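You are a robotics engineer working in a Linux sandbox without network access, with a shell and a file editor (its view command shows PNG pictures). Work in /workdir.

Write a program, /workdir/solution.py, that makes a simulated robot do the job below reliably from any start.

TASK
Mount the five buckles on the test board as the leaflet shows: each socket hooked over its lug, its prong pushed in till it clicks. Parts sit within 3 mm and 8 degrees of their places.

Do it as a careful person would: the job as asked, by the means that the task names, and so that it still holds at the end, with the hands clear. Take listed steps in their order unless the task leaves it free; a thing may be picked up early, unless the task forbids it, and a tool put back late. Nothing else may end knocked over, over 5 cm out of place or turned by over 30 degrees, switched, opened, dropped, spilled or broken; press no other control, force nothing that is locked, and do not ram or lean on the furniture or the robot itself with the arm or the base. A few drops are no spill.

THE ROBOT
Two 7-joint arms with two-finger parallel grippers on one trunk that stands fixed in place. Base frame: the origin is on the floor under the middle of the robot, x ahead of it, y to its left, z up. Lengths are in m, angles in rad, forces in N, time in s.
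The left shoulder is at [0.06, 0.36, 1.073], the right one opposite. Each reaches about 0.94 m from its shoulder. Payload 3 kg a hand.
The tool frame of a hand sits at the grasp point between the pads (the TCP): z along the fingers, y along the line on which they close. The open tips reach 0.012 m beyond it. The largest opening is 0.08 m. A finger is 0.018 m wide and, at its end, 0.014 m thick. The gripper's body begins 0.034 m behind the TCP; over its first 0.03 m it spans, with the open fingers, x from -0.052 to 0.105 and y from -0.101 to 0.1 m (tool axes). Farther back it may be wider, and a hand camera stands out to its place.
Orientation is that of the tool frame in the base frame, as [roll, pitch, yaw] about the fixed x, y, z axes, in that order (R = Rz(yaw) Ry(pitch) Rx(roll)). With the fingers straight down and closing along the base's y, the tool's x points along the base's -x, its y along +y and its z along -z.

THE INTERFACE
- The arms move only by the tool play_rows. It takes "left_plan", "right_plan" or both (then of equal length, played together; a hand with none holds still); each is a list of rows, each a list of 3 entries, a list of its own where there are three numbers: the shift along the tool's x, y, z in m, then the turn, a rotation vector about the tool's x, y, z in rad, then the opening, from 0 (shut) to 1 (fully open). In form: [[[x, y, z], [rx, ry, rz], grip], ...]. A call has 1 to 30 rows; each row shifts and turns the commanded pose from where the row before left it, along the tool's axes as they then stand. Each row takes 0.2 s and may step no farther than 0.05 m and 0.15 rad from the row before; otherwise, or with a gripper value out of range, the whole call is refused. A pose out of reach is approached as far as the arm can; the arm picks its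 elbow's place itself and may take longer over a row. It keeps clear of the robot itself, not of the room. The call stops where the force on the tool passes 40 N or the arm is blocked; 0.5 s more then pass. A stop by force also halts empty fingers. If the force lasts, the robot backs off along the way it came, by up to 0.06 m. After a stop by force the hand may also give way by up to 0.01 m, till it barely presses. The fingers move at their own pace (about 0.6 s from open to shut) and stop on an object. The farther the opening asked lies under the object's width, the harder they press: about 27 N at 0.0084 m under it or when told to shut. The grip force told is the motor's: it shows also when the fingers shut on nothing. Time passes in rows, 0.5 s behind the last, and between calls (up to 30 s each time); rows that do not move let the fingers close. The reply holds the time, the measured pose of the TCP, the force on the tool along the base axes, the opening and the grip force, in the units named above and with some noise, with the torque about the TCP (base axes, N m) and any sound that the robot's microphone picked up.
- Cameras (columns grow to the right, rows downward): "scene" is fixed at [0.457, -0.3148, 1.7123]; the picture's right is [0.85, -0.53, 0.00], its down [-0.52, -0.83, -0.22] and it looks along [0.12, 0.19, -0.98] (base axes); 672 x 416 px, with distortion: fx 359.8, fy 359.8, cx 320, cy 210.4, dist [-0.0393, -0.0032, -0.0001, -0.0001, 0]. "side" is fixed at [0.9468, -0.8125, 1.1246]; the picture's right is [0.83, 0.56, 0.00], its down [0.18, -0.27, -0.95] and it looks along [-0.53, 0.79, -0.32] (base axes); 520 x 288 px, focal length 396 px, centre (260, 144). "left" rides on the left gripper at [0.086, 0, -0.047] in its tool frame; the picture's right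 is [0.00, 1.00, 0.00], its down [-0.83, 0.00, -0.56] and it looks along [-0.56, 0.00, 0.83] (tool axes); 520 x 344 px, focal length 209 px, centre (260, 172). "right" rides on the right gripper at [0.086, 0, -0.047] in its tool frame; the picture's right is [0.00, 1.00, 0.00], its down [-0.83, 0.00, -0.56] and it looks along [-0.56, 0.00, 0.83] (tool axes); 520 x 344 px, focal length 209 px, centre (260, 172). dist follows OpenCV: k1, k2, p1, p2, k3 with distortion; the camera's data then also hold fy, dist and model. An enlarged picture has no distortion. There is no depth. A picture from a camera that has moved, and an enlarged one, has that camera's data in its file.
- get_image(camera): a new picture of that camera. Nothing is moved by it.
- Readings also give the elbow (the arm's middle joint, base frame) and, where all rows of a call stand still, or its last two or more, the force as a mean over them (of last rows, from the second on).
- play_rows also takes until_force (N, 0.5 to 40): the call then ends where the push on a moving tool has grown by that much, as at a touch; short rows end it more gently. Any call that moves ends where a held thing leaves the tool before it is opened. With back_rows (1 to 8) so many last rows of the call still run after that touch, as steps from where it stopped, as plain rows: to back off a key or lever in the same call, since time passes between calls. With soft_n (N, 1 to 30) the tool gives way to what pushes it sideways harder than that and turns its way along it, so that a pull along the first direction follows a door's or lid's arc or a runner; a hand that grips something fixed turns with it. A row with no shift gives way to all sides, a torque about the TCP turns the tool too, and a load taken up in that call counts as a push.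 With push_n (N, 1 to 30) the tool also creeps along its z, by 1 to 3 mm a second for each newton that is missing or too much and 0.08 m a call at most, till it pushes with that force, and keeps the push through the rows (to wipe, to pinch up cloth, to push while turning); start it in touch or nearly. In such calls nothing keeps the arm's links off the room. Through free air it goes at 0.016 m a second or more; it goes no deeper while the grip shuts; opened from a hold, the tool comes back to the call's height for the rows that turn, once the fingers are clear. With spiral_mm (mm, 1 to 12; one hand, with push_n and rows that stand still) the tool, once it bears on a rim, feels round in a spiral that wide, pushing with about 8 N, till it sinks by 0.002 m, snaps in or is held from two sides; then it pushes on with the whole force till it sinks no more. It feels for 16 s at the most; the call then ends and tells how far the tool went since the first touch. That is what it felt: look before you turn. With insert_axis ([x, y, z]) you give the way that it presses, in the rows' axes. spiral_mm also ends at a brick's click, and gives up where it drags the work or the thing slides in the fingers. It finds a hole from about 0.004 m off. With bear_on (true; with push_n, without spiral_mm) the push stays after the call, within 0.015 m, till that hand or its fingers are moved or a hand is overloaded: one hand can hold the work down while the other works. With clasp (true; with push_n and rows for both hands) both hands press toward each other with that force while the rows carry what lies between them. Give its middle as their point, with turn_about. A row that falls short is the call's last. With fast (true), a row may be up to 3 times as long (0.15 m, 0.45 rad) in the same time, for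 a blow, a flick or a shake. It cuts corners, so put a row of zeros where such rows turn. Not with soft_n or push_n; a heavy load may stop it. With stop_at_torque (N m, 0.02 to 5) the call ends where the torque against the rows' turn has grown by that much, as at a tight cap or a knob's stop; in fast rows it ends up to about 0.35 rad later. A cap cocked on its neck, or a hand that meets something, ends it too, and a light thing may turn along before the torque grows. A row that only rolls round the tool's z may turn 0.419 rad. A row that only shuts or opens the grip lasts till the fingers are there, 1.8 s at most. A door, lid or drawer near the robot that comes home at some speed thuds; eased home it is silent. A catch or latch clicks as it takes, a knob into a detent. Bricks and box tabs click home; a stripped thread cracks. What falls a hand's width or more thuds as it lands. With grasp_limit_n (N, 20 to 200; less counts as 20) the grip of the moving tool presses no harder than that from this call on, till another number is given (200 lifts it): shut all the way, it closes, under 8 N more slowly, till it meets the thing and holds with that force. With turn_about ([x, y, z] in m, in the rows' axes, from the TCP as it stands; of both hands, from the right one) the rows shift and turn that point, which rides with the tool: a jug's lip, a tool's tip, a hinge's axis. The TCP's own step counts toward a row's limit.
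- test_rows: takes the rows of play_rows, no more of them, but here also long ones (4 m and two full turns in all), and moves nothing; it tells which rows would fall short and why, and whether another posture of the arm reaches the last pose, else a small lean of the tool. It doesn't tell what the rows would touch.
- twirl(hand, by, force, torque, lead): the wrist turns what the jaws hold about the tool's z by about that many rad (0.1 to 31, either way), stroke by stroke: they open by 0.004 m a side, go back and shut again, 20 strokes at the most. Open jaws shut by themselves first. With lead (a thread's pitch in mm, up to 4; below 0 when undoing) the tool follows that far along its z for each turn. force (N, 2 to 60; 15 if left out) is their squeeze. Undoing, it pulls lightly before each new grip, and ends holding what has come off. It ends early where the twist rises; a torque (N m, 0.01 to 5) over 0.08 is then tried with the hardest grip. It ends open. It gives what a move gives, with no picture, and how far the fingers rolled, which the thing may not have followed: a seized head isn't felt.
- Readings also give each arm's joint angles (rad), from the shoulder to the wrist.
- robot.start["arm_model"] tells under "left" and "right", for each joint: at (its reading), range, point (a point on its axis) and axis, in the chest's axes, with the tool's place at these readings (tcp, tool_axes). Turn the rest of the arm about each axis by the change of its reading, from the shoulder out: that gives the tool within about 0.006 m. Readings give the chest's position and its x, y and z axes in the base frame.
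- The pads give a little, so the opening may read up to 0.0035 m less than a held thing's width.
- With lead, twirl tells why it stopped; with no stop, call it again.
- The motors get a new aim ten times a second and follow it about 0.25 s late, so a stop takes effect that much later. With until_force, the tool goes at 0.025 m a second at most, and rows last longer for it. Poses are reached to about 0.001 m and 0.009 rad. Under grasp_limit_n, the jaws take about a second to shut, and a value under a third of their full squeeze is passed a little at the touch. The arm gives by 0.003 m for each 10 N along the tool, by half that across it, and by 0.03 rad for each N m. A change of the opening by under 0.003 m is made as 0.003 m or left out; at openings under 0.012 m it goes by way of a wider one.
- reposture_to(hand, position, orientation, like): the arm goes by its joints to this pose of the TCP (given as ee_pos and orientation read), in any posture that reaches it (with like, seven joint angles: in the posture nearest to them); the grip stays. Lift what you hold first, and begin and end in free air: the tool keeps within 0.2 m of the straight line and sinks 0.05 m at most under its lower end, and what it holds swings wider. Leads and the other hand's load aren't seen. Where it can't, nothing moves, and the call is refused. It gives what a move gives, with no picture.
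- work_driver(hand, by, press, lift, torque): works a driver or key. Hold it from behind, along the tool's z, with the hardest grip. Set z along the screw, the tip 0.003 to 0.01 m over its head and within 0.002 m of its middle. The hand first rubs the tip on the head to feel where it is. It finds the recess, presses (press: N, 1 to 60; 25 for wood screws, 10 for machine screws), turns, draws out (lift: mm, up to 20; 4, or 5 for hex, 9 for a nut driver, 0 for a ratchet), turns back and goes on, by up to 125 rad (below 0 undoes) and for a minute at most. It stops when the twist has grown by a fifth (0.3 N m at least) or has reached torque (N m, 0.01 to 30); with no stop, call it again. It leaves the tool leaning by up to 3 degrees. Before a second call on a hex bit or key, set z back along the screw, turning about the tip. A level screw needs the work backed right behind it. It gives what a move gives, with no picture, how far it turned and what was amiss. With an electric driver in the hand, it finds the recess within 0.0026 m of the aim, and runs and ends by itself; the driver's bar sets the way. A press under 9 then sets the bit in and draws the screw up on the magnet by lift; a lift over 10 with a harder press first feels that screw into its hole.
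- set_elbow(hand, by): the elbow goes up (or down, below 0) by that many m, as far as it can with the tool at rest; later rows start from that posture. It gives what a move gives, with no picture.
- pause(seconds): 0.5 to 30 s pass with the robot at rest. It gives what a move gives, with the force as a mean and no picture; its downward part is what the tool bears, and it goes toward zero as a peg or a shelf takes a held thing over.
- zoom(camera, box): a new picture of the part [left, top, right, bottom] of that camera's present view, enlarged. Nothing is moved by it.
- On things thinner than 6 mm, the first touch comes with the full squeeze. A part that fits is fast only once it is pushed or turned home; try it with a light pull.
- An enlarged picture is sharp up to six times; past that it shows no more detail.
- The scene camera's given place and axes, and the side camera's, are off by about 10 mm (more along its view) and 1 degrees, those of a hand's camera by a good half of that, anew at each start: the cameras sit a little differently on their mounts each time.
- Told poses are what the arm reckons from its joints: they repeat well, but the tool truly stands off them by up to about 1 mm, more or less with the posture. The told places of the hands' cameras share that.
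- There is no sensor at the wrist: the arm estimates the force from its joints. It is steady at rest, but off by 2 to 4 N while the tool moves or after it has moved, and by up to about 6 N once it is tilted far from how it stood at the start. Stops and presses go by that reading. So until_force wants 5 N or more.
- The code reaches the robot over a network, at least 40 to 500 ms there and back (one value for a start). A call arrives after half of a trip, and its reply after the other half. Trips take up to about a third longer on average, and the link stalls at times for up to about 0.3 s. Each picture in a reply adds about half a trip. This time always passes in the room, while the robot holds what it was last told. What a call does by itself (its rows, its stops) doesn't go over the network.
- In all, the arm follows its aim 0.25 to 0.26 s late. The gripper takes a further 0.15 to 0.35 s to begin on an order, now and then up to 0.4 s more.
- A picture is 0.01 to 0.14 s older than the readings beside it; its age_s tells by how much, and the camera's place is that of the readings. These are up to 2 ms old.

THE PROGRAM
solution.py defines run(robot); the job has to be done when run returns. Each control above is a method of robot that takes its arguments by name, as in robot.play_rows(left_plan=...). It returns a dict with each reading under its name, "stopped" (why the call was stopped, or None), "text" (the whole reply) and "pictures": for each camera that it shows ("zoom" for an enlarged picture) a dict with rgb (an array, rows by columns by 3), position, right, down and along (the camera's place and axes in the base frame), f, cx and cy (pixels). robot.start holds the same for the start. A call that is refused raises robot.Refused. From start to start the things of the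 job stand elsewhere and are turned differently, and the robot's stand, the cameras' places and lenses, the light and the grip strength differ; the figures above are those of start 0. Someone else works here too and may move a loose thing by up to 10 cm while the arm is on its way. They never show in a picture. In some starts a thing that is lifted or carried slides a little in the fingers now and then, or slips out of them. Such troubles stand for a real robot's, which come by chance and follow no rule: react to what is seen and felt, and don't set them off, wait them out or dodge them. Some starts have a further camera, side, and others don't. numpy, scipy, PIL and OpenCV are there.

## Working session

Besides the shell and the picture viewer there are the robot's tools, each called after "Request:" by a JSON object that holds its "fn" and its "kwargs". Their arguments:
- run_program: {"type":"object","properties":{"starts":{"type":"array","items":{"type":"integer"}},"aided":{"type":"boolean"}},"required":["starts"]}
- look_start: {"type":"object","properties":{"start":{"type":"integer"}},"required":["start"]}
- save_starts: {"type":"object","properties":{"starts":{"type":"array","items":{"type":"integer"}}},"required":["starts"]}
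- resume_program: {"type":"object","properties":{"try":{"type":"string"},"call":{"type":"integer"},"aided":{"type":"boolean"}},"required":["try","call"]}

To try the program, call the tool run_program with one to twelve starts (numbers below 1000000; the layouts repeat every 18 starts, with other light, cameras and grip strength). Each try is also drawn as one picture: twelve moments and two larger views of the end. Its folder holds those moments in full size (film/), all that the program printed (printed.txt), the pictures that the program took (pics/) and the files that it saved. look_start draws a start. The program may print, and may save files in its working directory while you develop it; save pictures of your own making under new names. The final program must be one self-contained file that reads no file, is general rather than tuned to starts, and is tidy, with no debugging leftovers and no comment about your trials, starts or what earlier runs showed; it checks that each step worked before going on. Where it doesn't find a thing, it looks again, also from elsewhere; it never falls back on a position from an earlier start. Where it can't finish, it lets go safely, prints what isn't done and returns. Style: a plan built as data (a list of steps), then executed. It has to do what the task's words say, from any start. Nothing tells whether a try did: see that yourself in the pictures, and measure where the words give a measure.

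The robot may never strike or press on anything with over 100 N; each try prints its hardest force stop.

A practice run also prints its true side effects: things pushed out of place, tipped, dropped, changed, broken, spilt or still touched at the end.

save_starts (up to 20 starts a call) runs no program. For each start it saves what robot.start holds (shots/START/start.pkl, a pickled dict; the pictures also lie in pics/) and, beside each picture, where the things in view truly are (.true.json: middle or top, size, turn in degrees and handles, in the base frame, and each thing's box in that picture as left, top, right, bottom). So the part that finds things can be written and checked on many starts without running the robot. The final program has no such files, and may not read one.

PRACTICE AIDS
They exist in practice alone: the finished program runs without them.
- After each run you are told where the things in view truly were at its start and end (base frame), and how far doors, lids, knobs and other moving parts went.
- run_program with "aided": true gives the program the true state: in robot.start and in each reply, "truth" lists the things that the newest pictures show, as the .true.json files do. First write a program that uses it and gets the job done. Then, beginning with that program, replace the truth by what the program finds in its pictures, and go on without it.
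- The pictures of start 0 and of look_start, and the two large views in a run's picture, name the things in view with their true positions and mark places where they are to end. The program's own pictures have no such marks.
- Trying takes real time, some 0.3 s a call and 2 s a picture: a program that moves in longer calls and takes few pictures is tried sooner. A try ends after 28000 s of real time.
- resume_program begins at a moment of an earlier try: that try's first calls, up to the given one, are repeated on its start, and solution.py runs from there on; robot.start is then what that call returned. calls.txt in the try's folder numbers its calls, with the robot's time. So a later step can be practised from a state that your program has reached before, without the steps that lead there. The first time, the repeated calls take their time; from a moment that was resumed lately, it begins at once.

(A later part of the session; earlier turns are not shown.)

```bash
cd /workdir && cat src/e_map.py src/f_bench.py
```

```text
# ---------------------------------------------------------------------------
# What else stands on the table
# ---------------------------------------------------------------------------

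def table_colour(view, board):
    """A picture's redness, blueness and brightness, and those of the table top round the board."""
    layers = chroma(cv2.GaussianBlur(view.rgb, (0, 0), 0.6))
    spots = box_points((-0.26, 0.26), (-0.19, 0.1), (TABLE_Z, TABLE_Z), 5 * MM)
    spots = spots[(abs(spots[:, :2]) > np.add(BOARD_HALF, 15) * MM).any(1)]
    pixels = view.project(carried(board, spots))
    pixels = pixels[view.shows(pixels)]
    if len(pixels) < 200:
        return layers, np.full(3, np.nan)
    return layers, np.median(sample(np.dstack(layers), pixels[None])[0], axis=0)


def table_mask(view, board):
    """Where a picture shows the bare table top, in warm light or in cool."""
    (red, blue, light), top = table_colour(view, board)
    warmth = 0.57 * (red - top[0]) - 0.82 * (blue - top[1])
    tint = 0.82 * (red - top[0]) + 0.57 * (blue - top[1])
    like = (warmth > -0.115) & (warmth < 0.26) & (abs(tint) < 0.07) & (light > top[2] - 1.3) & (view.hidden == 0)
    total, count = (cv2.blur(np.float32(layer), (41, 41)) for layer in (warmth * like, like))
    like &= (warmth + 0.07) * count > total
    return cv2.morphologyEx(like.astype(np.uint8), cv2.MORPH_OPEN, np.ones((3, 3)))


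def colour_spots(view, board, colour):
    """The places, on the table or on the board, of patches that may be a part of this colour."""
    if colour == "black":
        (red, blue, light), top = table_colour(view, board)
        mask = (light < top[2] - 0.6) & (abs(red) < 0.25) & (abs(blue - 0.1) < 0.28)
    else:
        mask = colour_score(cv2.GaussianBlur(view.rgb, (0, 0), 0.6), colour) > 0
    mark = np.column_stack([oblong(STRAP[colour] + 13, MARK_Y[0] - 3, MARK_Y[1] + 3, LUG_X[colour]), np.zeros(4)])
    mask = mask & (view.hidden == 0) & (view.outline(carried(board, mark * MM)) == 0)
    mask = cv2.morphologyEx(mask.astype(np.uint8), cv2.MORPH_CLOSE, np.ones((3, 3)))
    open_ground = table_mask(view, board) | view.outline(carried(board, BOARD_PLATE))
    count, labels, stats, centres = cv2.connectedComponentsWithStats(mask)
    spots, eye = [], view.camera[:3, 3]
    for label in range(1, count):
        spot = view.on_plane(centres[label], board[2, 3] + SPOT_HEIGHT)[0]
        if (abs(carried(inverse(board), spot)[:2]) < np.multiply(BOARD_HALF, MM)).all():
            spot[2] = board[2, 3]
        else:
            spot = view.on_plane(centres[label], board[2, 3] + TABLE_Z + SPOT_HEIGHT)[0] - [0, 0, SPOT_HEIGHT]
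        drop = eye[2] - spot[2]
        area = stats[label, cv2.CC_STAT_AREA] * (((spot - eye) @ view.camera[:3, 2]) ** 3 / drop / view.focal ** 2)
        if not 0.25 < area / np.prod(SOCKETS[colour].size[:2]) < 3:
            continue
        near, far = (cv2.dilate((labels == label).astype(np.uint8), np.ones((size, size))) for size in (7, 15))
        if open_ground[far > near].mean() > 0.3 and np.linalg.norm((spot - eye)[:2]) < drop:
            spots.append(spot)
    return spots


def likeness(views, spots):
    """How well pictures agree, from -1 to 1, on the pattern that they show at a grid of spots."""
    patterns = []
    for view in views:
        pixels = view.project(spots)
        shown, grey = np.float32(view.shows(pixels)), np.log(sample(view.rgb, pixels).mean(-1) + 8)
        fine, coarse = (cv2.GaussianBlur(grey * shown, (0, 0), blur) / (cv2.GaussianBlur(shown, (0, 0), blur) + 1e-6)
                        for blur in (1, 4))
        patterns.append(((fine - coarse) * shown, shown))
    pairs = list(itertools.permutations(patterns, 2))
    together = sum((a * b).sum() for (a, _), (b, _) in pairs)
    return together / (sum((a ** 2 * shown).sum() for (a, _), (_, shown) in pairs) + 1e-6)


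class Clutter:
    """A map of the room taken up by things other than the kit, in level layers.

    A cell counts as free once a camera has seen the table top through it, and so does
    a cell that has nothing under it to stand on or that lies over the leaflet's face.
    """

    CELL, LAYER, LAYERS = 4 * MM, 10 * MM, 29
    CORNER, SIZE = (-0.5, -0.42), (270, 200)

    def __init__(self, board, views, known):
        """`known` holds the corners of the things that are to be left out."""
        self.origin = board @ shifted(*self.CORNER, TABLE_Z)
        masks = [table_mask(view, board) for view in views]
        seen = [sum(self.laid_out(mask, view, layer) for mask, view in zip(masks, views))
                for layer in range(self.LAYERS)]
        in_sight = sum(self.laid_out(1 - view.hidden, view, 0) for view in views)
        kit = np.zeros_like(in_sight)
        for corners in known:
            cv2.fillConvexPoly(kit, cv2.convexHull(np.round(self.cells(corners)[:, :2]).astype(np.int32)), 1)
        kit = cv2.dilate(kit, np.ones((5, 5)))
        top = self.table_top((2 * seen[0] >= in_sight) & (seen[0] > 1), kit, board)
        self.to_edge = self.distances_from(1 - top)
        taken = cv2.morphologyEx(top & (seen[0] == 0) & (1 - kit), cv2.MORPH_OPEN, np.ones((2, 2)))
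        over_feet = cv2.dilate(taken, np.ones((5, 5)))
        layers, ceiling = [taken], self.leaflet_heights(taken, views, board)
        for layer, counts in enumerate(seen[1:], 1):
            grown = cv2.dilate(layers[-1], np.ones((3, 3)))
            layers.append(grown & over_feet & (counts == 0) & (ceiling > layer * self.LAYER))
        self.distances = np.array([self.distances_from(layer) for layer in layers])

    def cells(self, points):
        return carried(inverse(self.origin), points) / [self.CELL, self.CELL, self.LAYER]

    def laid_out(self, mask, view, layer):
        """A picture's mask as the camera sees it through one layer."""
        lens = np.array([[view.focal, 0, view.centre[0]], [0, view.focal, view.centre[1]], [0, 0, 1]])
        plane = (inverse(view.camera) @ raised(self.origin, layer * self.LAYER))[:3, [0, 1, 3]]
        plane = lens @ plane * [self.CELL, self.CELL, 1]
        depth = plane[2, 0] * np.arange(self.SIZE[0]) + plane[2, 1] * np.arange(self.SIZE[1])[:, None] + plane[2, 2]
        return cv2.warpPerspective(mask, plane, self.SIZE, flags=cv2.WARP_INVERSE_MAP | cv2.INTER_NEAREST) & (depth > 0)

    def table_top(self, bare, kit, board):
        """The table's outline, taken to go on behind the board, where things hide it."""
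        _, labels = cv2.connectedComponents(cv2.morphologyEx(bare | kit, cv2.MORPH_OPEN, np.ones((5, 5))))
        column, row, _ = np.round(self.cells(board[:3, 3])).astype(int)
        rows, columns = np.nonzero((labels == labels[row, column]) & bare)
        spots = np.int32([np.r_[columns, columns], np.r_[rows, np.full_like(rows, self.SIZE[1])]]).T
        return cv2.erode(cv2.fillConvexPoly(np.zeros_like(kit), cv2.convexHull(spots), 1), np.ones((3, 3)))

    def leaflet_heights(self, taken, views, board):
        """How high the leaflet, which leans back behind the board, stands in each cell; endless beside it."""
        column, row, _ = np.round(self.cells(carried(board, (0, BOARD_HALF[1] * MM, 0)))).astype(int)
        columns = np.arange(self.SIZE[0])
        fronts = row + taken[row:].argmax(0)
        slope, offset = siegelslopes(fronts[column - 40:column + 40], columns[column - 40:column + 40])
        _, runs = cv2.connectedComponents(np.uint8([abs(fronts - slope * columns - offset) < 2]))
        edge = columns[runs[0] == runs[0, column]]
        spots = np.float32([edge, fronts[edge]]).T * self.CELL
        right, ahead, *middle = cv2.fitLine(spots, cv2.DIST_L2, 0, 0.01, 0.01).ravel()
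        foot = level((*middle, 0), np.arctan2(ahead, right))
        half = len(edge) * self.CELL / 2
        face = np.stack(np.meshgrid(spaced(half, 3 * MM), 0, np.arange(10, 160, 3) * MM), -1)[0]
        agreement, lean = max((likeness(views, carried(self.origin @ foot @ rigid(turn=(-lean, 0, 0)), face)), lean)
                              for lean in np.arange(1, 50) * DEG)
        cells = np.dstack([*np.meshgrid(columns, np.arange(self.SIZE[1])), np.zeros(taken.shape)]) * self.CELL
        along, back, _ = carried(inverse(foot), cells).transpose(2, 0, 1)
        on_face = (abs(along) < half + 4 * self.CELL) & (back > -3 * self.CELL) & (agreement > 0.4)
        return np.where(on_face, back / np.tan(lean), np.inf)

    def distances_from(self, mask):
        return np.minimum(cv2.distanceTransform((mask == 0).astype(np.uint8), cv2.DIST_L2, 5), 100) * self.CELL

    def lookup(self, layers, points):
        cells = np.floor(self.cells(points) + [0.5, 0.5, 0]).astype(int)
        column, row, layer = cells.clip(0, np.array(layers.shape[::-1]) - 1).T
        return layers[layer, row, column][cells[:, 2] < self.LAYERS].min(initial=1.0)

    def clearance(self, points):
        return self.lookup(self.distances, points) - self.CELL / 2

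    def inside_edge(self, points):
        return self.lookup(self.to_edge[None], points)
# ---------------------------------------------------------------------------
# The bench: where things are, and how the arms get about among them
# ---------------------------------------------------------------------------

STANDING, RECOGNISED, CONFIRMED = 0.72, 0.62, 0.5
OVER_ALL, ROOM_FOR_TWO = 0.30, 0.42
CAUTION = 5 * MM
LEANING_RISE = 11 * MM

# Round the board's middle: how far back and how high a camera goes, with the hand's heading and lean in degrees.
CALIBRATION_LOOKS = [(0.11, 0.24, 0, 0), (0.1, 0.22, 55, -20), (0.06, 0.23, 0, -25), (0.1, 0.22, -55, -20),
                     (0.19, 0.18, 0, 15)]
# Where a camera goes in the board's frame, again with heading and lean.
SURVEY_LOOKS = [((x, y, 0.385), 0, -18) for x, y in
                ((0, -0.2), (-0.22, -0.2), (-0.28, 0.04), (0, 0), (0.28, 0.02), (0.28, -0.22))]
SECOND_LOOKS = [((x, y, 0.385), 20, -5) for x, y in
                ((0.35, -0.12), (0.14, -0.12), (0.14, 0.05), (-0.14, 0.05), (-0.14, -0.12))]


class Bench:
    def __init__(self, robot):
        self.robot = robot
        self.arms = [Arm(robot, side) for side in ("left", "right")]
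        self.arm = None
        self.board = self.clutter = None
        self.places, self.maps = {}, []
        self.surveyed = False
        self.askew, self.latched, self.passed = set(), set(), set()
        self.mishaps = Counter()

    # What is where

    def is_at(self, part, place, shift, turn):
        """Whether a part is known to lie near a pose on the board."""
        if part not in self.places:
            return False
        distance, angle = apart(self.places[part], self.board @ place)
        return distance < shift and angle < turn

    def hooked(self, colour):
        return self.is_at(SOCKETS[colour], SOCKETS[colour].seat, 3 * MM, 8 * DEG)

    def mounted(self, part):
        return self.hooked(part.colour) and (part.kind == "socket" or part.colour in self.latched)

    def corners(self, part):
        return carried(self.places[part], part.shape.corners)

    def over_board(self, points):
        return (abs(carried(inverse(self.board), points)[..., :2]) < np.multiply(BOARD_HALF, MM)).all()

    def clearance(self, points, ignored=()):
        """The least level distance from these points to anything that is as high as they are."""
        heights = points[:, 2] - self.board[2, 3]
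        if heights.min() < TABLE_Z + 1 * MM:
            return -1.0
        least = self.clutter.clearance(points) - CAUTION
        points = points[heights < (LUG_HEIGHT + 2) * MM]
        if not len(points):
            return least
        boxes = [(pose, part.shape.corners) for part, pose in self.places.items() if part not in ignored]
        for pose, corners in boxes + [(self.board, corners) for corners in (BOARD_PLATE, *LUGS)]:
            low, high = corners.min(0), corners.max(0)
            local = (points - pose[:3, 3]) @ pose[:3, :3]
            local = local[local[:, 2] < high[2] + 1.5 * MM, :2]
            gaps = np.maximum(np.maximum(low[:2] - local, local - high[:2]), 0)
            least = min(least, np.hypot(*gaps.T).min(initial=1.0))
        return least

    # Getting about

    def home(self, arm):
        return tool_at(arm.shoulder + [0.32, 0, 0.08], -90 * DEG)

    def crew(self):
        """The arm nearer to the board, and the other one too if it can work there past the first one's home."""
        near, far = sorted(self.arms, key=lambda arm: np.linalg.norm(arm.shoulder - self.board[:3, 3]))
        return [near, far] if np.linalg.norm((self.home(near) - self.board)[:2, 3]) > ROOM_FOR_TWO else [near]

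    def lifted(self, tool, height):
        """A pose of the working hand, raised if need be to this height over the board."""
        return self.arm.within_reach(raised(tool, max(0.0, self.board[2, 3] + height - tool[2, 3])), 2 * MM)

    def park(self):
        if self.arm:
            self.arm.travel([self.lifted(self.arm.pose, OVER_ALL), self.home(self.arm)])
            self.arm = None

    def use(self, arm):
        """Bring this arm to work and the other out of its way."""
        if arm is not self.arm:
            self.park()
            self.arm = arm
        if not arm.calibrated:
            self.calibrate()
        return arm

    def routes(self, start, goal):
        """Ways from one tool pose to another, the low and straight ones first."""
        def in_front(tool, line):
            return rigid(min(0.0, line - carried(inverse(self.board), tool[:3, 3])[1]) * self.board[:3, 1]) @ tool

        lowest = max(start[2, 3], goal[2, 3]) - self.board[2, 3]
        for height in [lowest] + [height for height in (0.08, 0.12, 0.17, 0.23, OVER_ALL) if height > lowest]:
            first, last = self.lifted(start, height), self.lifted(goal, height)
            for line in (np.inf, 0.0, -0.08):
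                yield [first, in_front(first, line), in_front(last, line), last, goal]

    def go(self, goal, load=np.zeros((0, 3))):
        """Take the working hand, with a load at these points of its frame, to a pose in free air."""
        arm = self.arm
        points = np.vstack([hand_points(arm.jaws), load])

        def passable(tool):
            at_an_end = any(np.linalg.norm((tool - end)[:2, 3]) + 0.1 * apart(tool, end)[1] < 20 * MM
                            for end in (arm.pose, goal))
            return arm.slack(tool) > 0 and (at_an_end or self.clearance(carried(tool, points)) > 4 * MM)

        for stations in self.routes(arm.pose, goal):
            if all(passable(tool) for tool in arm.path(stations)):
                return arm.travel(stations)
        raise Trouble(f"there is no clear way for the {arm.side} hand")

    def look_from(self, eye, heading, lean, over=OVER_ALL):
        """A picture from a place that is given in the board's frame and reached at the height `over`."""
        arm = self.arm
        goal = arm.viewpoint(carried(self.board, eye), yaw_of(self.board) + heading * DEG, lean * DEG)
        arm.travel([self.lifted(arm.pose, over), self.lifted(goal, over), goal])
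        arm.unwind()
        arm.settle()
        return arm.look()

    # Finding things

    def first_pictures(self):
        """Pictures that may show the board: those at hand, then new ones from other places."""
        yield from self.robot.start["pictures"].values()
        height, width = np.shape(self.robot.start["pictures"]["scene"]["rgb"])[:2]
        for left, top in itertools.product((1, 0, 2), repeat=2):
            box = [left * width // 4, top * height // 4, (left + 2) * width // 4, (top + 2) * height // 4]
            yield self.robot.zoom(camera="scene", box=box)["pictures"]["zoom"]
        for arm in self.arms:
            for swing in (0, 35 * DEG, -35 * DEG):
                place = arm.shoulder + [0.42 * np.cos(swing), 0.42 * np.sin(swing), 0.03]
                arm.travel([tool_at(place, swing - 90 * DEG, -10 * DEG)])
                yield self.robot.get_image(camera=arm.side)["pictures"][arm.side]
            arm.travel([self.home(arm)])

    def find_board(self):
        """Clear the view, find the board, and set the nearer arm to work on it."""
        self.arm = None
        for arm in self.arms:
            home = self.home(arm)
            arm.travel([raised(arm.pose, max(0.0, home[2, 3] - arm.pose[2, 3])), home])
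        for picture in self.first_pictures():
            if marks := find_marks(View(picture)):
                self.board = marks[0]
                for arm in self.arms:
                    arm.travel([self.home(arm)])
                self.use(self.crew()[0])
                return
        raise Trouble("the board is nowhere to be seen")

    def calibrate(self):
        """Learn from the board how the working hand's camera sits on its mount."""
        arm = self.arm
        easy = wrapped(arm.easy_heading(self.board[:3, 3]) - yaw_of(self.board)) / DEG
        views = []
        for back, height, heading, lean in CALIBRATION_LOOKS:
            heading += easy - np.clip(easy, -70, 70)
            eye = carried(level((0, -0.01, 0), heading * DEG), (0, -back, height))
            views.append(self.look_from(eye, heading, lean, over=0.13 if views else OVER_ALL))
        board, fix, support = calibrate([self.without(view, PARTS) for view in views]) or (None, None, 0)
        if support < RECOGNISED:
            raise Trouble(f"the {arm.side} camera does not make out the board")
        if any(other.calibrated for other in self.arms):
            arm.frame = self.board @ inverse(board)
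        else:
            self.board = board
        arm.fix, arm.calibrated = fix, True

    def check_board(self, view):
        """Follow the board if a picture shows that it has been moved."""
        marks = find_marks(view)
        if marks and np.linalg.norm((marks[0] - self.board)[:2, 3]) > 3 * MM:
            guess = level([*marks[0][:2, 3], self.board[2, 3]], yaw_of(marks[0]))
            before, now = (fit(BOARD, [view], pose, [5 * MM, 5 * MM, 0], [0, 0, 2 * DEG], 6 * MM)
                           for pose in (self.board, guess))
            found = max(before, now, key=lambda option: option.support)
            if found.support > CONFIRMED and apart(found.pose, self.board)[0] > 2.5 * MM:
                self.places = {part: found.pose @ inverse(self.board) @ pose
                               for part, pose in self.places.items() if self.mounted(part)}
                self.board = found.pose

    def without(self, view, parts):
        """A picture with these parts left out, as far as their places are known."""
        view = copy.deepcopy(view)
        for part in set(parts) & set(self.places):
            view.hide(self.corners(part))
        return view

    def close_up(self, corners, margin, subjects):
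        """An enlarged picture in which the mounted parts, but for the subjects, are left out."""
        return self.without(self.arm.look(corners, margin), set(filter(self.mounted, PARTS)) - set(subjects))

    def recognise(self, view):
        """Look closer at each patch that has the colour of a missing part; gives those that match none."""
        doubtful = []
        for colour in STRAP:
            halves = SOCKETS[colour], PRONGS[colour]
            for spot in colour_spots(self.without(view, halves), self.board, colour):
                if missing := [part for part in halves if part not in self.places]:
                    whole = self.arm.look([spot], 0.75 * PRONGS[colour].size[0] + 12 * MM)
                    close = self.without(whole, filter(self.mounted, PARTS))
                    fits = {part: fit_anyhow(part.shape, close, spot) for part in missing}
                    part = max(fits, key=lambda part: fits[part].support)
                    if fits[part].support > RECOGNISED and has_colour(close, part, fits[part].pose):
                        self.places[part] = fits[part].pose
                    else:
                        doubtful.append((colour, whole, spot))
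        return doubtful

    def was_free(self, spot):
        """Whether a spot lies on the table, where some survey has shown nothing but the kit."""
        return any(old.clearance(spot[None]) > 0 and old.inside_edge(spot[None]) > 0 for old in self.maps)

    def find_askew(self, part, doubtful):
        """Seek a part that stands on edge or leans on something, where most pictures agree on it."""
        fits = []
        for colour, view, spot in doubtful:
            if colour == part.colour and self.was_free(spot):
                view = self.without(view, (SOCKETS[colour], PRONGS[colour]))
                flat, *on_edge = (fit_anyhow(part.shape, view, spot, rest) for rest in [np.eye(4)] + ON_EDGE)
                fits += [found for found in on_edge if found.support > STANDING and has_colour(view, part, found.pose)]
                if has_colour(view, part, flat.pose):
                    fits.append(flat._replace(pose=raised(flat.pose, LEANING_RISE)))
        if fits:
            middles = np.array([carried(found.pose, part.shape.middle) for found in fits])
            extents = np.array([found.extent for found in fits])
            backing = (np.linalg.norm(middles - middles[:, None], axis=-1) < 8 * MM) @ extents ** 2
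            self.places[part] = fits[np.argmax(backing * extents)].pose
            self.askew.add(part)

    def survey(self):
        """Look the table over afresh: the board, the loose parts and whatever is in the way."""
        if not any(arm.calibrated for arm in self.arms):
            self.find_board()
        self.use(self.crew()[0])
        self.places = {part: pose for part, pose in self.places.items() if self.mounted(part)}
        self.arm.jaws = FULL_OPENING
        views, doubtful = [], []
        for look in SURVEY_LOOKS + SECOND_LOOKS:
            if look in SECOND_LOOKS and len(self.places) == len(PARTS):
                break
            views.append(self.look_from(*look))
            if len(views) == 1:
                self.check_board(views[0])
            doubtful += self.recognise(views[-1])
        for part in PARTS:
            if part not in self.places:
                self.find_askew(part, doubtful)
        kit = [self.corners(part) for part in self.places] + [carried(self.board, BOARD_PLATE)]
        self.clutter = Clutter(self.board, views, kit)
        self.maps.append(self.clutter)
        self.surveyed = True

    def confirm(self, part):
        """Measure a part from close by; gives whether it lay just where it was thought to."""
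        before = self.places[part]
        view = self.close_up(self.corners(part), 12 * MM, [part])
        found = fit_lying(part.shape, view, before, 12 * MM, 15 * DEG)
        if found.support < RECOGNISED:
            del self.places[part]
            raise Trouble(f"the {part.name} is not where it was")
        self.places[part] = found.pose
        distance, angle = apart(before, found.pose)
        return distance < 2.5 * MM and angle < 3 * DEG
```

```bash
cd /workdir && cat src/g_plan.py src/h_steps.py
```

```text
# ---------------------------------------------------------------------------
# Choosing how to take a part, or how to slide it to where it can be taken
# ---------------------------------------------------------------------------

# `hold` is the tool's pose in the part's frame. With a `goal`, shut fingertips slide the part there.
Approach = namedtuple("Approach", "arm hold jaws goal")

TIP_GAP = 2.5 * MM
LOOK_BACK = 75 * MM
CARRY_HEIGHT = 32 * MM

# Headings and leans of the hand in degrees. Mounting needs the jaws on a part's sides and the camera behind it.
MOUNTING_GRIPS = [(0, lean) for lean in (0, 10, 18)]
ALL_GRIPS = list(itertools.product((0, 90, -90, 180), (0, 10, 18, -12, -25)))
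PRESSES = list(itertools.product(range(-180, 180, 15), (0, 18, -20, -35)))


def grip_hold(part, heading, lean):
    """The hold that sets the pads low on a part's sides or, if the heading is crosswise, on its ends."""
    spot = part.waist if abs(np.cos(heading)) > 0.5 else part.shape.middle[1]
    height = TIP_GAP + FINGER_END * np.cos(lean) + FINGER_HALF_WIDTH * abs(np.sin(lean))
    return level((0, spot, 0), heading) @ tool_at((0, -9 * MM * np.sin(lean), height), 0, lean)


def press_hold(part, heading, lean):
    """The hold that sets the lowest edge of the shut fingertips on a part's back."""
    edge = shifted(np.sign(lean) * FINGER_HALF_WIDTH, 0, FINGER_END)
    return tool_at((0, part.back, part.shape.top * MM), heading, lean) @ inverse(edge)


def span(part, hold):
    """How wide a part is between the jaws."""
    return abs(hold[:3, 1]) @ part.size


def way_in(tool):
    """The pose from which a hand looks at its work, the pose just over it, and the pose at it."""
    return tool @ shifted(z=-LOOK_BACK), raised(tool, 18 * MM), tool


def room_for(bench, tools, jaws, ignored):
    return min(bench.clearance(carried(tool, hand_points(jaws)), ignored) for tool in tools)


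def choose_grip(bench, part, pose, mounting, spare=0.0):
    """The best way to take a part from this pose to its seat, or else to its lane; or None."""
    needed = 1.5 * MM * (1 + bench.mishaps[part] % 3) + spare
    goal = bench.board @ (part.seat if mounting else part.lane)
    options = []
    for (rank, arm), (heading, lean) in itertools.product(enumerate(bench.crew()), MOUNTING_GRIPS if mounting else ALL_GRIPS):
        hold = grip_hold(part, heading * DEG, lean * DEG)
        taking, leaving = way_in(pose @ hold), way_in(goal @ hold)
        if all(arm.can_reach(tool, 3 * MM + spare) for tool in taking) and \
                all(arm.can_reach(tool, 10 * MM) for tool in leaving):
            strain = max(0.0, 1 - min(arm.slack(tool) for tool in taking + leaving) / (30 * MM))
            swing = abs(arm.twist(taking[0]) - arm.twist(arm.pose)) / np.pi
            cost = abs(lean) / 18 + 5 * bool(heading) + 4 * strain + 4 * rank + swing
            options.append((cost, arm, hold, taking if mounting else taking + leaving))
    for _, arm, hold, tools in sorted(options, key=lambda option: option[0]):
        for play in (9 * MM, 5 * MM):
            if all(room_for(bench, [tool], span(part, hold) + play, [part]) > needed for tool in tools):
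                return Approach(arm, hold, span(part, hold) + play, None)
    return None


def slides_freely(bench, part, poses):
    """Whether a part can slide through these poses without meeting anything or leaving its ground."""
    low, high = part.shape.corners.min(0), part.shape.corners.max(0)
    body = box_points((low[0], high[0]), (low[1], high[1]), (5 * MM, 5 * MM), 4 * MM)[::2]
    at_end = carried(poses[-1], part.shape.corners)
    if poses[0][2, 3] > bench.board[2, 3] + TABLE_Z / 2:
        supported = bench.over_board(at_end)
    else:
        supported = bench.clutter.inside_edge(at_end) > 8 * MM
    at_first = bench.clearance(carried(poses[0], body), [part])
    return supported and all(
        bench.clearance(carried(pose, body), [part]) > min(4 * MM, at_first + 0.5 * MM * (count - 1))
        for count, pose in enumerate(poses) if count)


def choose_slide(bench, part, pose):
    """The shortest straight slide after which a part can be taken; or None."""
    presses = []
    for (rank, arm), (heading, lean) in itertools.product(enumerate(bench.crew()), PRESSES):
        hold = press_hold(part, heading * DEG, lean * DEG)
        tools = way_in(pose @ hold)
        if all(arm.can_reach(tool, 5 * MM) for tool in tools):
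            room = room_for(bench, tools, 0.0, [part])
            if room > 2 * MM:
                cost = abs(lean) / 30 + abs(heading) / 180 + 4 * rank
                presses.append((cost - 2 * min(room, arm.slack(tools[-1]), 20 * MM) / (20 * MM), arm, hold))
    presses.sort(key=lambda press: press[0])
    for distance, bearing in itertools.product((12, 24, 36, 50, 70, 95, 125, 160, 200), range(0, 360, 15)):
        goal = rigid(distance * MM * np.array([np.cos(bearing * DEG), np.sin(bearing * DEG), 0])) @ pose
        poses = [pose] + between(pose, goal, 6 * MM, 1)
        if not (presses and slides_freely(bench, part, poses) and choose_grip(bench, part, goal, False, 5 * MM)):
            continue
        for _, arm, hold in presses:
            tools = [stage @ hold for stage in poses[::-2]] + [way_in(goal @ hold)[0]]
            if all(arm.can_reach(tool, 5 * MM) for tool in tools) and room_for(bench, tools, 0.0, [part]) > 2 * MM:
                return Approach(arm, hold, 0.0, goal)
    return None


def stands_on_edge(pose):
    return upright_axis(pose) != 2


def choose_pinch(bench, part, pose):
    """The best way to take hold of a part, off its middle and off square if need be; or None."""
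    points, body = carried(pose, part.shape.points), carried(pose, (0, part.back, part.shape.middle[2]))
    ground = bench.board[2, 3] + (0 if bench.over_board(body) else TABLE_Z)
    top = points[:, 2].max()
    heights = np.arange(max(ground + TIP_GAP, top - 36 * MM), top - 5 * MM, 3 * MM)
    options = []
    for heading, aside in itertools.product(np.arange(0, 360, 15) * DEG, spaced(part.size[0] / 2, 3 * MM)):
        frame = level(body, heading) @ shifted(y=aside)
        along, across, _ = carried(inverse(frame), points).T
        along = along[abs(across) < FINGER_HALF_WIDTH + 3 * MM]
        squareness = abs(frame[:3, 0] @ pose[:3, :2]).max()
        if len(along) and np.ptp(along) < FULL_OPENING - 12 * MM and squareness > (0.95 if stands_on_edge(pose) else 0):
            place = carried(frame, ((along.min() + along.max()) / 2, 0, 0))[:2]
            options += [(abs(aside) / (6 * MM) + 10 * (1 - squareness) + count + 4 * rank, arm,
                         tool_at((*place, height + FINGER_END), heading), round(np.ptp(along) + 12 * MM, 3))
                        for count, height in enumerate(heights) for rank, arm in enumerate(bench.crew())]
    loose = [other for other in bench.places if not bench.mounted(other)]
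    needed = 1.5 * MM * (1 + bench.mishaps[part] % 3)
    for _, arm, tool, jaws in sorted(options, key=lambda option: option[0]):
        tools = [tool, raised(tool, CARRY_HEIGHT)]
        if (all(arm.can_reach(stage, 3 * MM) for stage in tools) and room_for(bench, tools, jaws, [part]) > needed
                and all(room_for(bench, [tool], shut * MM, loose) > needed for shut in range(0, int(jaws / MM), 20))):
            return Approach(arm, inverse(pose) @ tool, jaws, None)
    return None


def choose_release(bench, part, held, lean):
    """The tool pose, leaning this far, at which to let a pinched part go in its lane; or None."""
    arm, spot = bench.arm, carried(bench.board @ part.lane, part.shape.middle * [1, 1, 0])
    tools = []
    for heading in np.arange(0, 360, 15) * DEG:
        tool = tool_at(spot + [0, 0, FINGER_END + 2 * TIP_GAP], heading, lean)
        tools.append(shifted(*(spot - carried(tool @ held, part.shape.middle))[:2]) @ tool)
    for tool in sorted(tools, key=lambda tool: apart(tool @ held, bench.board)[1]):
        stages = [tool, raised(tool, CARRY_HEIGHT)]
        if (all(arm.can_reach(stage, 10 * MM) for stage in stages)
                and room_for(bench, stages, round(min(arm.opening + 14 * MM, FULL_OPENING), 3), [part]) > 2 * MM):
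            return tool
    return None
# ---------------------------------------------------------------------------
# The steps
# ---------------------------------------------------------------------------

TOUCH, JAM, HARDEST_PUSH = 6, 11, 31
LUG_TRIALS = MM * np.array([(0, 0), (0, 1.7), (0, -1.7), (1.7, 0), (-1.7, 0), (0, 3.2), (0, -3.2)])


def draw_back(bench, part, pose):
    """Lift the hand off a part that should now lie in a pose, and see how it lies."""
    arm = bench.arm
    bench.places[part] = pose
    look = way_in(arm.pose)[0]
    arm.move(raised(arm.pose, 22 * MM), 6 * MM)
    arm.travel([look])
    bench.confirm(part)


def slide(bench, part, approach):
    """Press lightly on a part with the shut fingertips and slide it to its goal."""
    arm, pose = approach.arm, bench.places[part]
    _, over, tool = way_in(pose @ approach.hold)
    arm.travel([over])
    arm.lower(raised(tool, 5 * MM), 4 * MM, JAM)
    if arm.stopped or abs(arm.lower(raised(tool, -5 * MM), 1 * MM, TOUCH) - 5 * MM) > 4 * MM:
        raise Trouble(f"the fingertips did not find the {part.name}")
    start = arm.pose
    pressed = raised(start, -2 * MM)
    arm.follow([pressed] + between(pressed, approach.goal @ inverse(pose) @ pressed, 4 * MM, 1), until_force=2 * JAM)
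    draw_back(bench, part, shifted(*(arm.pose - start)[:2, 3]) @ pose)


def grip(bench, part, mounting):
    """Shut the jaws on a part, after sliding it clear if need be; gives its pose in the tool's frame."""
    for _ in range(8):
        pose = bench.places[part]
        approach = choose_grip(bench, part, pose, mounting)
        if not approach and not mounting:
            approach = choose_slide(bench, part, pose)
        if not approach:
            raise Trouble(f"the {part.name} cannot be got at")
        arm = bench.use(approach.arm)
        arm.jaws = approach.jaws
        bench.go(way_in(pose @ approach.hold)[0])
        if room_for(bench, [arm.pose], arm.jaws, [part]) > 25 * MM:
            arm.unwind()
        arm.settle()
        if not bench.confirm(part):
            continue
        if approach.goal is not None:
            slide(bench, part, approach)
            continue
        _, over, tool = way_in(bench.places[part] @ approach.hold)
        arm.travel([over])
        if arm.lower(tool, 3 * MM, TOUCH + 2) > 2.5 * MM:
            raise Trouble(f"something is in the way of the fingers at the {part.name}")
        arm.set_jaws(0.0)
        shortfall = span(part, approach.hold) - arm.opening
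        if not -1.5 * MM < shortfall < 9 * MM:
            raise Trouble(f"the jaws missed the {part.name}")
        # Taken by its ends, a prong is shoved forward till a pad meets its middle tine.
        return inverse(arm.pose) @ bench.places[part] @ shifted(y=abs(approach.hold[1, 1]) * shortfall / 2)
    raise Trouble(f"the {part.name} does not stay where it can be taken")


def carry(bench, part, held, pose):
    """Lift a gripped part and bring it over a pose on the board."""
    arm = bench.arm
    bench.places.pop(part, None)
    goal = raised(pose @ inverse(held), CARRY_HEIGHT)
    arm.move(raised(arm.pose, goal[2, 3] - arm.pose[2, 3]), 10 * MM)
    if arm.stopped:
        raise Trouble(f"the {part.name} did not come up")
    bench.go(goal, carried(held, part.shape.corners))


def in_hand(bench, part, held):
    """Where a part sits in the jaws now, given where it sat before."""
    arm = bench.arm
    arm.settle()
    if arm.opening < part.size[0] / 2:
        raise Trouble(f"the {part.name} has slipped out of the jaws")
    view = arm.look(carried(arm.pose @ held, part.shape.corners), 8 * MM)
    found = fit_held(part.shape, view, arm.pose, held)
    return inverse(arm.pose) @ found.pose if found.support > CONFIRMED else held


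def can_level(bench, held, pose):
    """Whether the hand can set a part down level in a pose, given how it holds it."""
    tool = pose @ inverse(held)
    return bench.arm.can_reach(tool) and bench.clearance(carried(tool, HAND_BODY)) > -CAUTION


def release(bench, part, pose):
    bench.arm.set_jaws(bench.arm.opening + 9 * MM)
    draw_back(bench, part, pose)


def set_down(bench, part, held):
    """Carry a gripped part to its lane and lay it down there."""
    arm, lane = bench.arm, bench.board @ part.lane
    carry(bench, part, held, lane)
    seen = in_hand(bench, part, held)
    tool = lane @ inverse(seen if can_level(bench, seen, lane) else held)
    arm.travel([raised(tool, CARRY_HEIGHT)])
    arm.lower(raised(tool, 6 * MM), 3 * MM, TOUCH)
    if not arm.stopped:
        arm.lower(raised(tool, -2 * MM), 1 * MM, TOUCH)
    release(bench, part, lane)


def fetch(bench, part):
    """Pinch a part that lies askew or wedged as best one can, and let it fall flat in its lane."""
    bench.askew.discard(part)
    bench.surveyed = False
    pose = bench.places[part]
    approach = choose_pinch(bench, part, pose)
    if not approach:
        raise Trouble(f"the {part.name} cannot be got at")
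    arm = bench.use(approach.arm)
    arm.jaws = approach.jaws
    bench.go(raised(pose @ approach.hold, CARRY_HEIGHT))
    arm.settle()
    arm.lower(pose @ approach.hold, 3 * MM, TOUCH + 2)
    arm.set_jaws(0.0)
    if arm.opening < 5 * MM:
        raise Trouble(f"the jaws missed the {part.name}")
    held = inverse(arm.pose) @ pose
    tool = choose_release(bench, part, held, -45 * DEG if stands_on_edge(pose) else 0.0)
    if tool is None:
        raise Trouble(f"there is no room for the {part.name} in its lane")
    carry(bench, part, held, tool @ held)
    arm.settle()
    arm.lower(tool, 2 * MM, TOUCH)
    arm.set_jaws(arm.opening + 14 * MM)
    arm.move(raised(arm.pose, CARRY_HEIGHT), 6 * MM)


def lay(bench, part):
    """Take a part whichever way it can be taken and lay it square in its lane."""
    set_down(bench, part, grip(bench, part, mounting=False))


def hook(bench, socket):
    """Lower a socket's slot over its lug, feeling round for it if need be."""
    seat = bench.board @ socket.seat
    held = seen = grip(bench, socket, mounting=True)
    arm = bench.arm
    carry(bench, socket, held, seat)
    for trial in LUG_TRIALS:
        seen = in_hand(bench, socket, seen)
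        if not can_level(bench, seen, seat):
            break
        tool = seat @ shifted(*trial) @ inverse(seen)
        arm.move(raised(tool, CARRY_HEIGHT), 4 * MM)
        arm.move(raised(tool, (LUG_HEIGHT + 4) * MM), 3 * MM)
        arm.settle()
        down = raised(tool, -1 * MM)
        left = arm.lower(down, 1 * MM, TOUCH + 2)
        if 3.5 * MM < left < (LUG_HEIGHT - 1) * MM:
            left = arm.lower(raised(arm.pose, -left), 1 * MM, JAM)
        if left < 4 * MM:
            release(bench, socket, seat)
            return
        arm.move(raised(arm.pose, CARRY_HEIGHT - left), 4 * MM)
    set_down(bench, socket, held)


def press_home(arm, ahead):
    """Push harder, a little at a time, till the latch is heard, then take the push off again."""
    at_rest = arm.force - (arm.force @ ahead) * ahead
    for _ in range(12):
        if arm.clicked() or -arm.force @ ahead > HARDEST_PUSH:
            break
        aside = arm.force - (arm.force @ ahead) * ahead - at_rest
        arm.follow([rigid(1.5 * MM * ahead + 0.1 * MM * aside) @ arm.pose])
    for _ in range(4):
        if -arm.force @ ahead < 3:
            break
        arm.move(rigid(0.25 * MM * (arm.force - at_rest)) @ arm.pose, 3 * MM)


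def holds_a_pull(arm, ahead):
    arm.move(rigid(-8 * MM * ahead) @ arm.pose, 1 * MM, until_force=TOUCH)
    return bool(arm.stopped)


def push(bench, prong):
    """Bring a prong, just clear of the board, into its socket and press till it clicks."""
    held = grip(bench, prong, mounting=True)
    arm = bench.arm
    mouth = level(bench.places[SOCKETS[prong.colour]][:3, 3], yaw_of(bench.board))
    ahead = mouth[:3, 1]

    def depth():
        return ((arm.pose @ held)[:3, 3] - mouth[:3, 3]) @ ahead

    def tool(at_depth):
        return mouth @ shifted(0, at_depth, 0.5 * MM) @ inverse(held)

    arm.heard = ""
    arm.move(tool(min(depth() + 2 * MM, 0.0)), 2 * MM, until_force=JAM)
    while (before := depth()) < -4 * MM:
        arm.move(tool(0.0), 2.5 * MM, until_force=JAM)
        if depth() < min(before + 2 * MM, -4 * MM):
            arm.move(tool(prong.lane[1, 3] - prong.seat[1, 3]), 3 * MM)
            raise Trouble(f"the {prong.name} catches on its socket")
    press_home(arm, ahead)
    if not (arm.clicked() or holds_a_pull(arm, ahead)):
        raise Trouble(f"the {prong.name} did not click")
    arm.set_jaws(arm.opening + 9 * MM)
    arm.move(raised(arm.pose, 22 * MM), 6 * MM)
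    bench.places[prong] = mouth
    bench.latched.add(prong.colour)
    inspect(bench, prong)


def inspect(bench, prong):
    """See that a buckle is shut and on its lug."""
    colour, seat = prong.colour, bench.board @ prong.seat
    parts, shape = (SOCKETS[colour], prong), buckle_shape(colour)
    bench.go(way_in(seat @ tool_at((0, 5 * MM, 20 * MM), 0, 10 * DEG))[0])
    found = fit_lying(shape, bench.close_up(carried(seat, shape.corners), 6 * MM, parts), seat, 5 * MM, 8 * DEG)
    bench.places.update(dict.fromkeys(parts, found.pose))
    if found.support < CONFIRMED or not bench.hooked(colour):
        bench.latched.discard(colour)
        for part in parts:
            del bench.places[part]
        raise Trouble(f"the {colour} buckle is not as it should be")


def sign_off(bench, prong):
    inspect(bench, prong)
    bench.passed.add(prong.colour)


def let_go(bench):
    """Set down whatever the working hand still holds, and lift the hand clear."""
    arm = bench.arm
    if not arm or not arm.calibrated:
        return
    arm.settle()
    if arm.jaws == 0 and arm.opening > 5 * MM:
        arm.lower(raised(arm.pose, bench.board[2, 3] + TABLE_Z + FINGER_END - arm.pose[2, 3]), 2 * MM, TOUCH)
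        arm.set_jaws(arm.opening + 9 * MM)
    arm.move(bench.lifted(arm.pose, 0.08), 8 * MM)


# ---------------------------------------------------------------------------
# The plan
# ---------------------------------------------------------------------------

Step = namedtuple("Step", "task part action done")

LEAFLET_ORDER = ("green", "yellow", "red", "black", "blue")
ROUNDS, TRIES = 2, 10


def lies_flat(bench, part):
    return bench.mounted(part) or part not in bench.askew or is_lined_up(bench, part)


def is_handy(bench, socket):
    """Whether a socket can go straight to its lug, or is there already."""
    return bench.mounted(socket) or (
        socket in bench.places and choose_grip(bench, socket, bench.places[socket], mounting=True) is not None)


def is_lined_up(bench, prong):
    """Whether a prong lies in line with its socket, before it or in it."""
    stages = [prong.lane] + between(prong.lane, prong.seat, 3 * MM, 1)
    return any(bench.is_at(prong, stage, 6 * MM, 12 * DEG) for stage in stages)


def has_passed(bench, prong):
    return prong.colour in bench.passed


PLAN = [
    *(step for colour in LEAFLET_ORDER for step in (
        Step("get it to lie flat", SOCKETS[colour], fetch, lies_flat),
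        Step("lay it where the jaws have room", SOCKETS[colour], lay, is_handy),
        Step("hook it over its lug", SOCKETS[colour], hook, Bench.mounted))),
    *(step for colour in LEAFLET_ORDER for step in (
        Step("get it to lie flat", PRONGS[colour], fetch, lies_flat),
        Step("lay it before its socket", PRONGS[colour], lay, is_lined_up),
        Step("push it in till it clicks", PRONGS[colour], push, Bench.mounted))),
    *(Step("see that its buckle still holds", PRONGS[colour], sign_off, has_passed) for colour in STRAP)]


def next_step(bench, tries):
    """The first step that is still to do, leaving out a buckle for which a step has run out of tries."""
    given_up = set()
    for step in PLAN:
        if step.part.colour not in given_up and not step.done(bench, step.part):
            if tries[step] < TRIES:
                return step
            given_up.add(step.part.colour)
    return None


def perform(bench, step):
    """Do a step, unless a fresh look at the table shows that another is due."""
    if bench.surveyed and step.part in bench.places:
        step.action(bench, step.part)
    else:
        bench.survey()
        if step.part not in bench.places:
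            raise Trouble("it is nowhere to be seen")


def attempt(bench, label, action, *arguments):
    """Run an action and tell whether it got through."""
    try:
        action(bench, *arguments)
        return True
    except (Trouble, bench.robot.Refused) as trouble:
        print(f"{label}: {trouble}")
        return False


def recover(bench, part):
    """After a mishap, let go and trust nothing; a part that keeps giving trouble may be lying askew."""
    bench.mishaps[part] += 1
    if bench.mishaps[part] % 2 == 0:
        bench.askew.add(part)
    bench.surveyed = False
    attempt(bench, "letting go", let_go)


def run(robot):
    bench = Bench(robot)
    for _ in range(ROUNDS):
        tries = Counter()
        while step := next_step(bench, tries):
            tries[step] += 1
            if not attempt(bench, f"{step.part.name}, {step.task}", perform, step):
                recover(bench, step.part)
    attempt(bench, "withdrawing", Bench.park)
    for step in PLAN:
        if not step.done(bench, step.part):
            print(f"Not done: {step.part.name}, {step.task}.")
```

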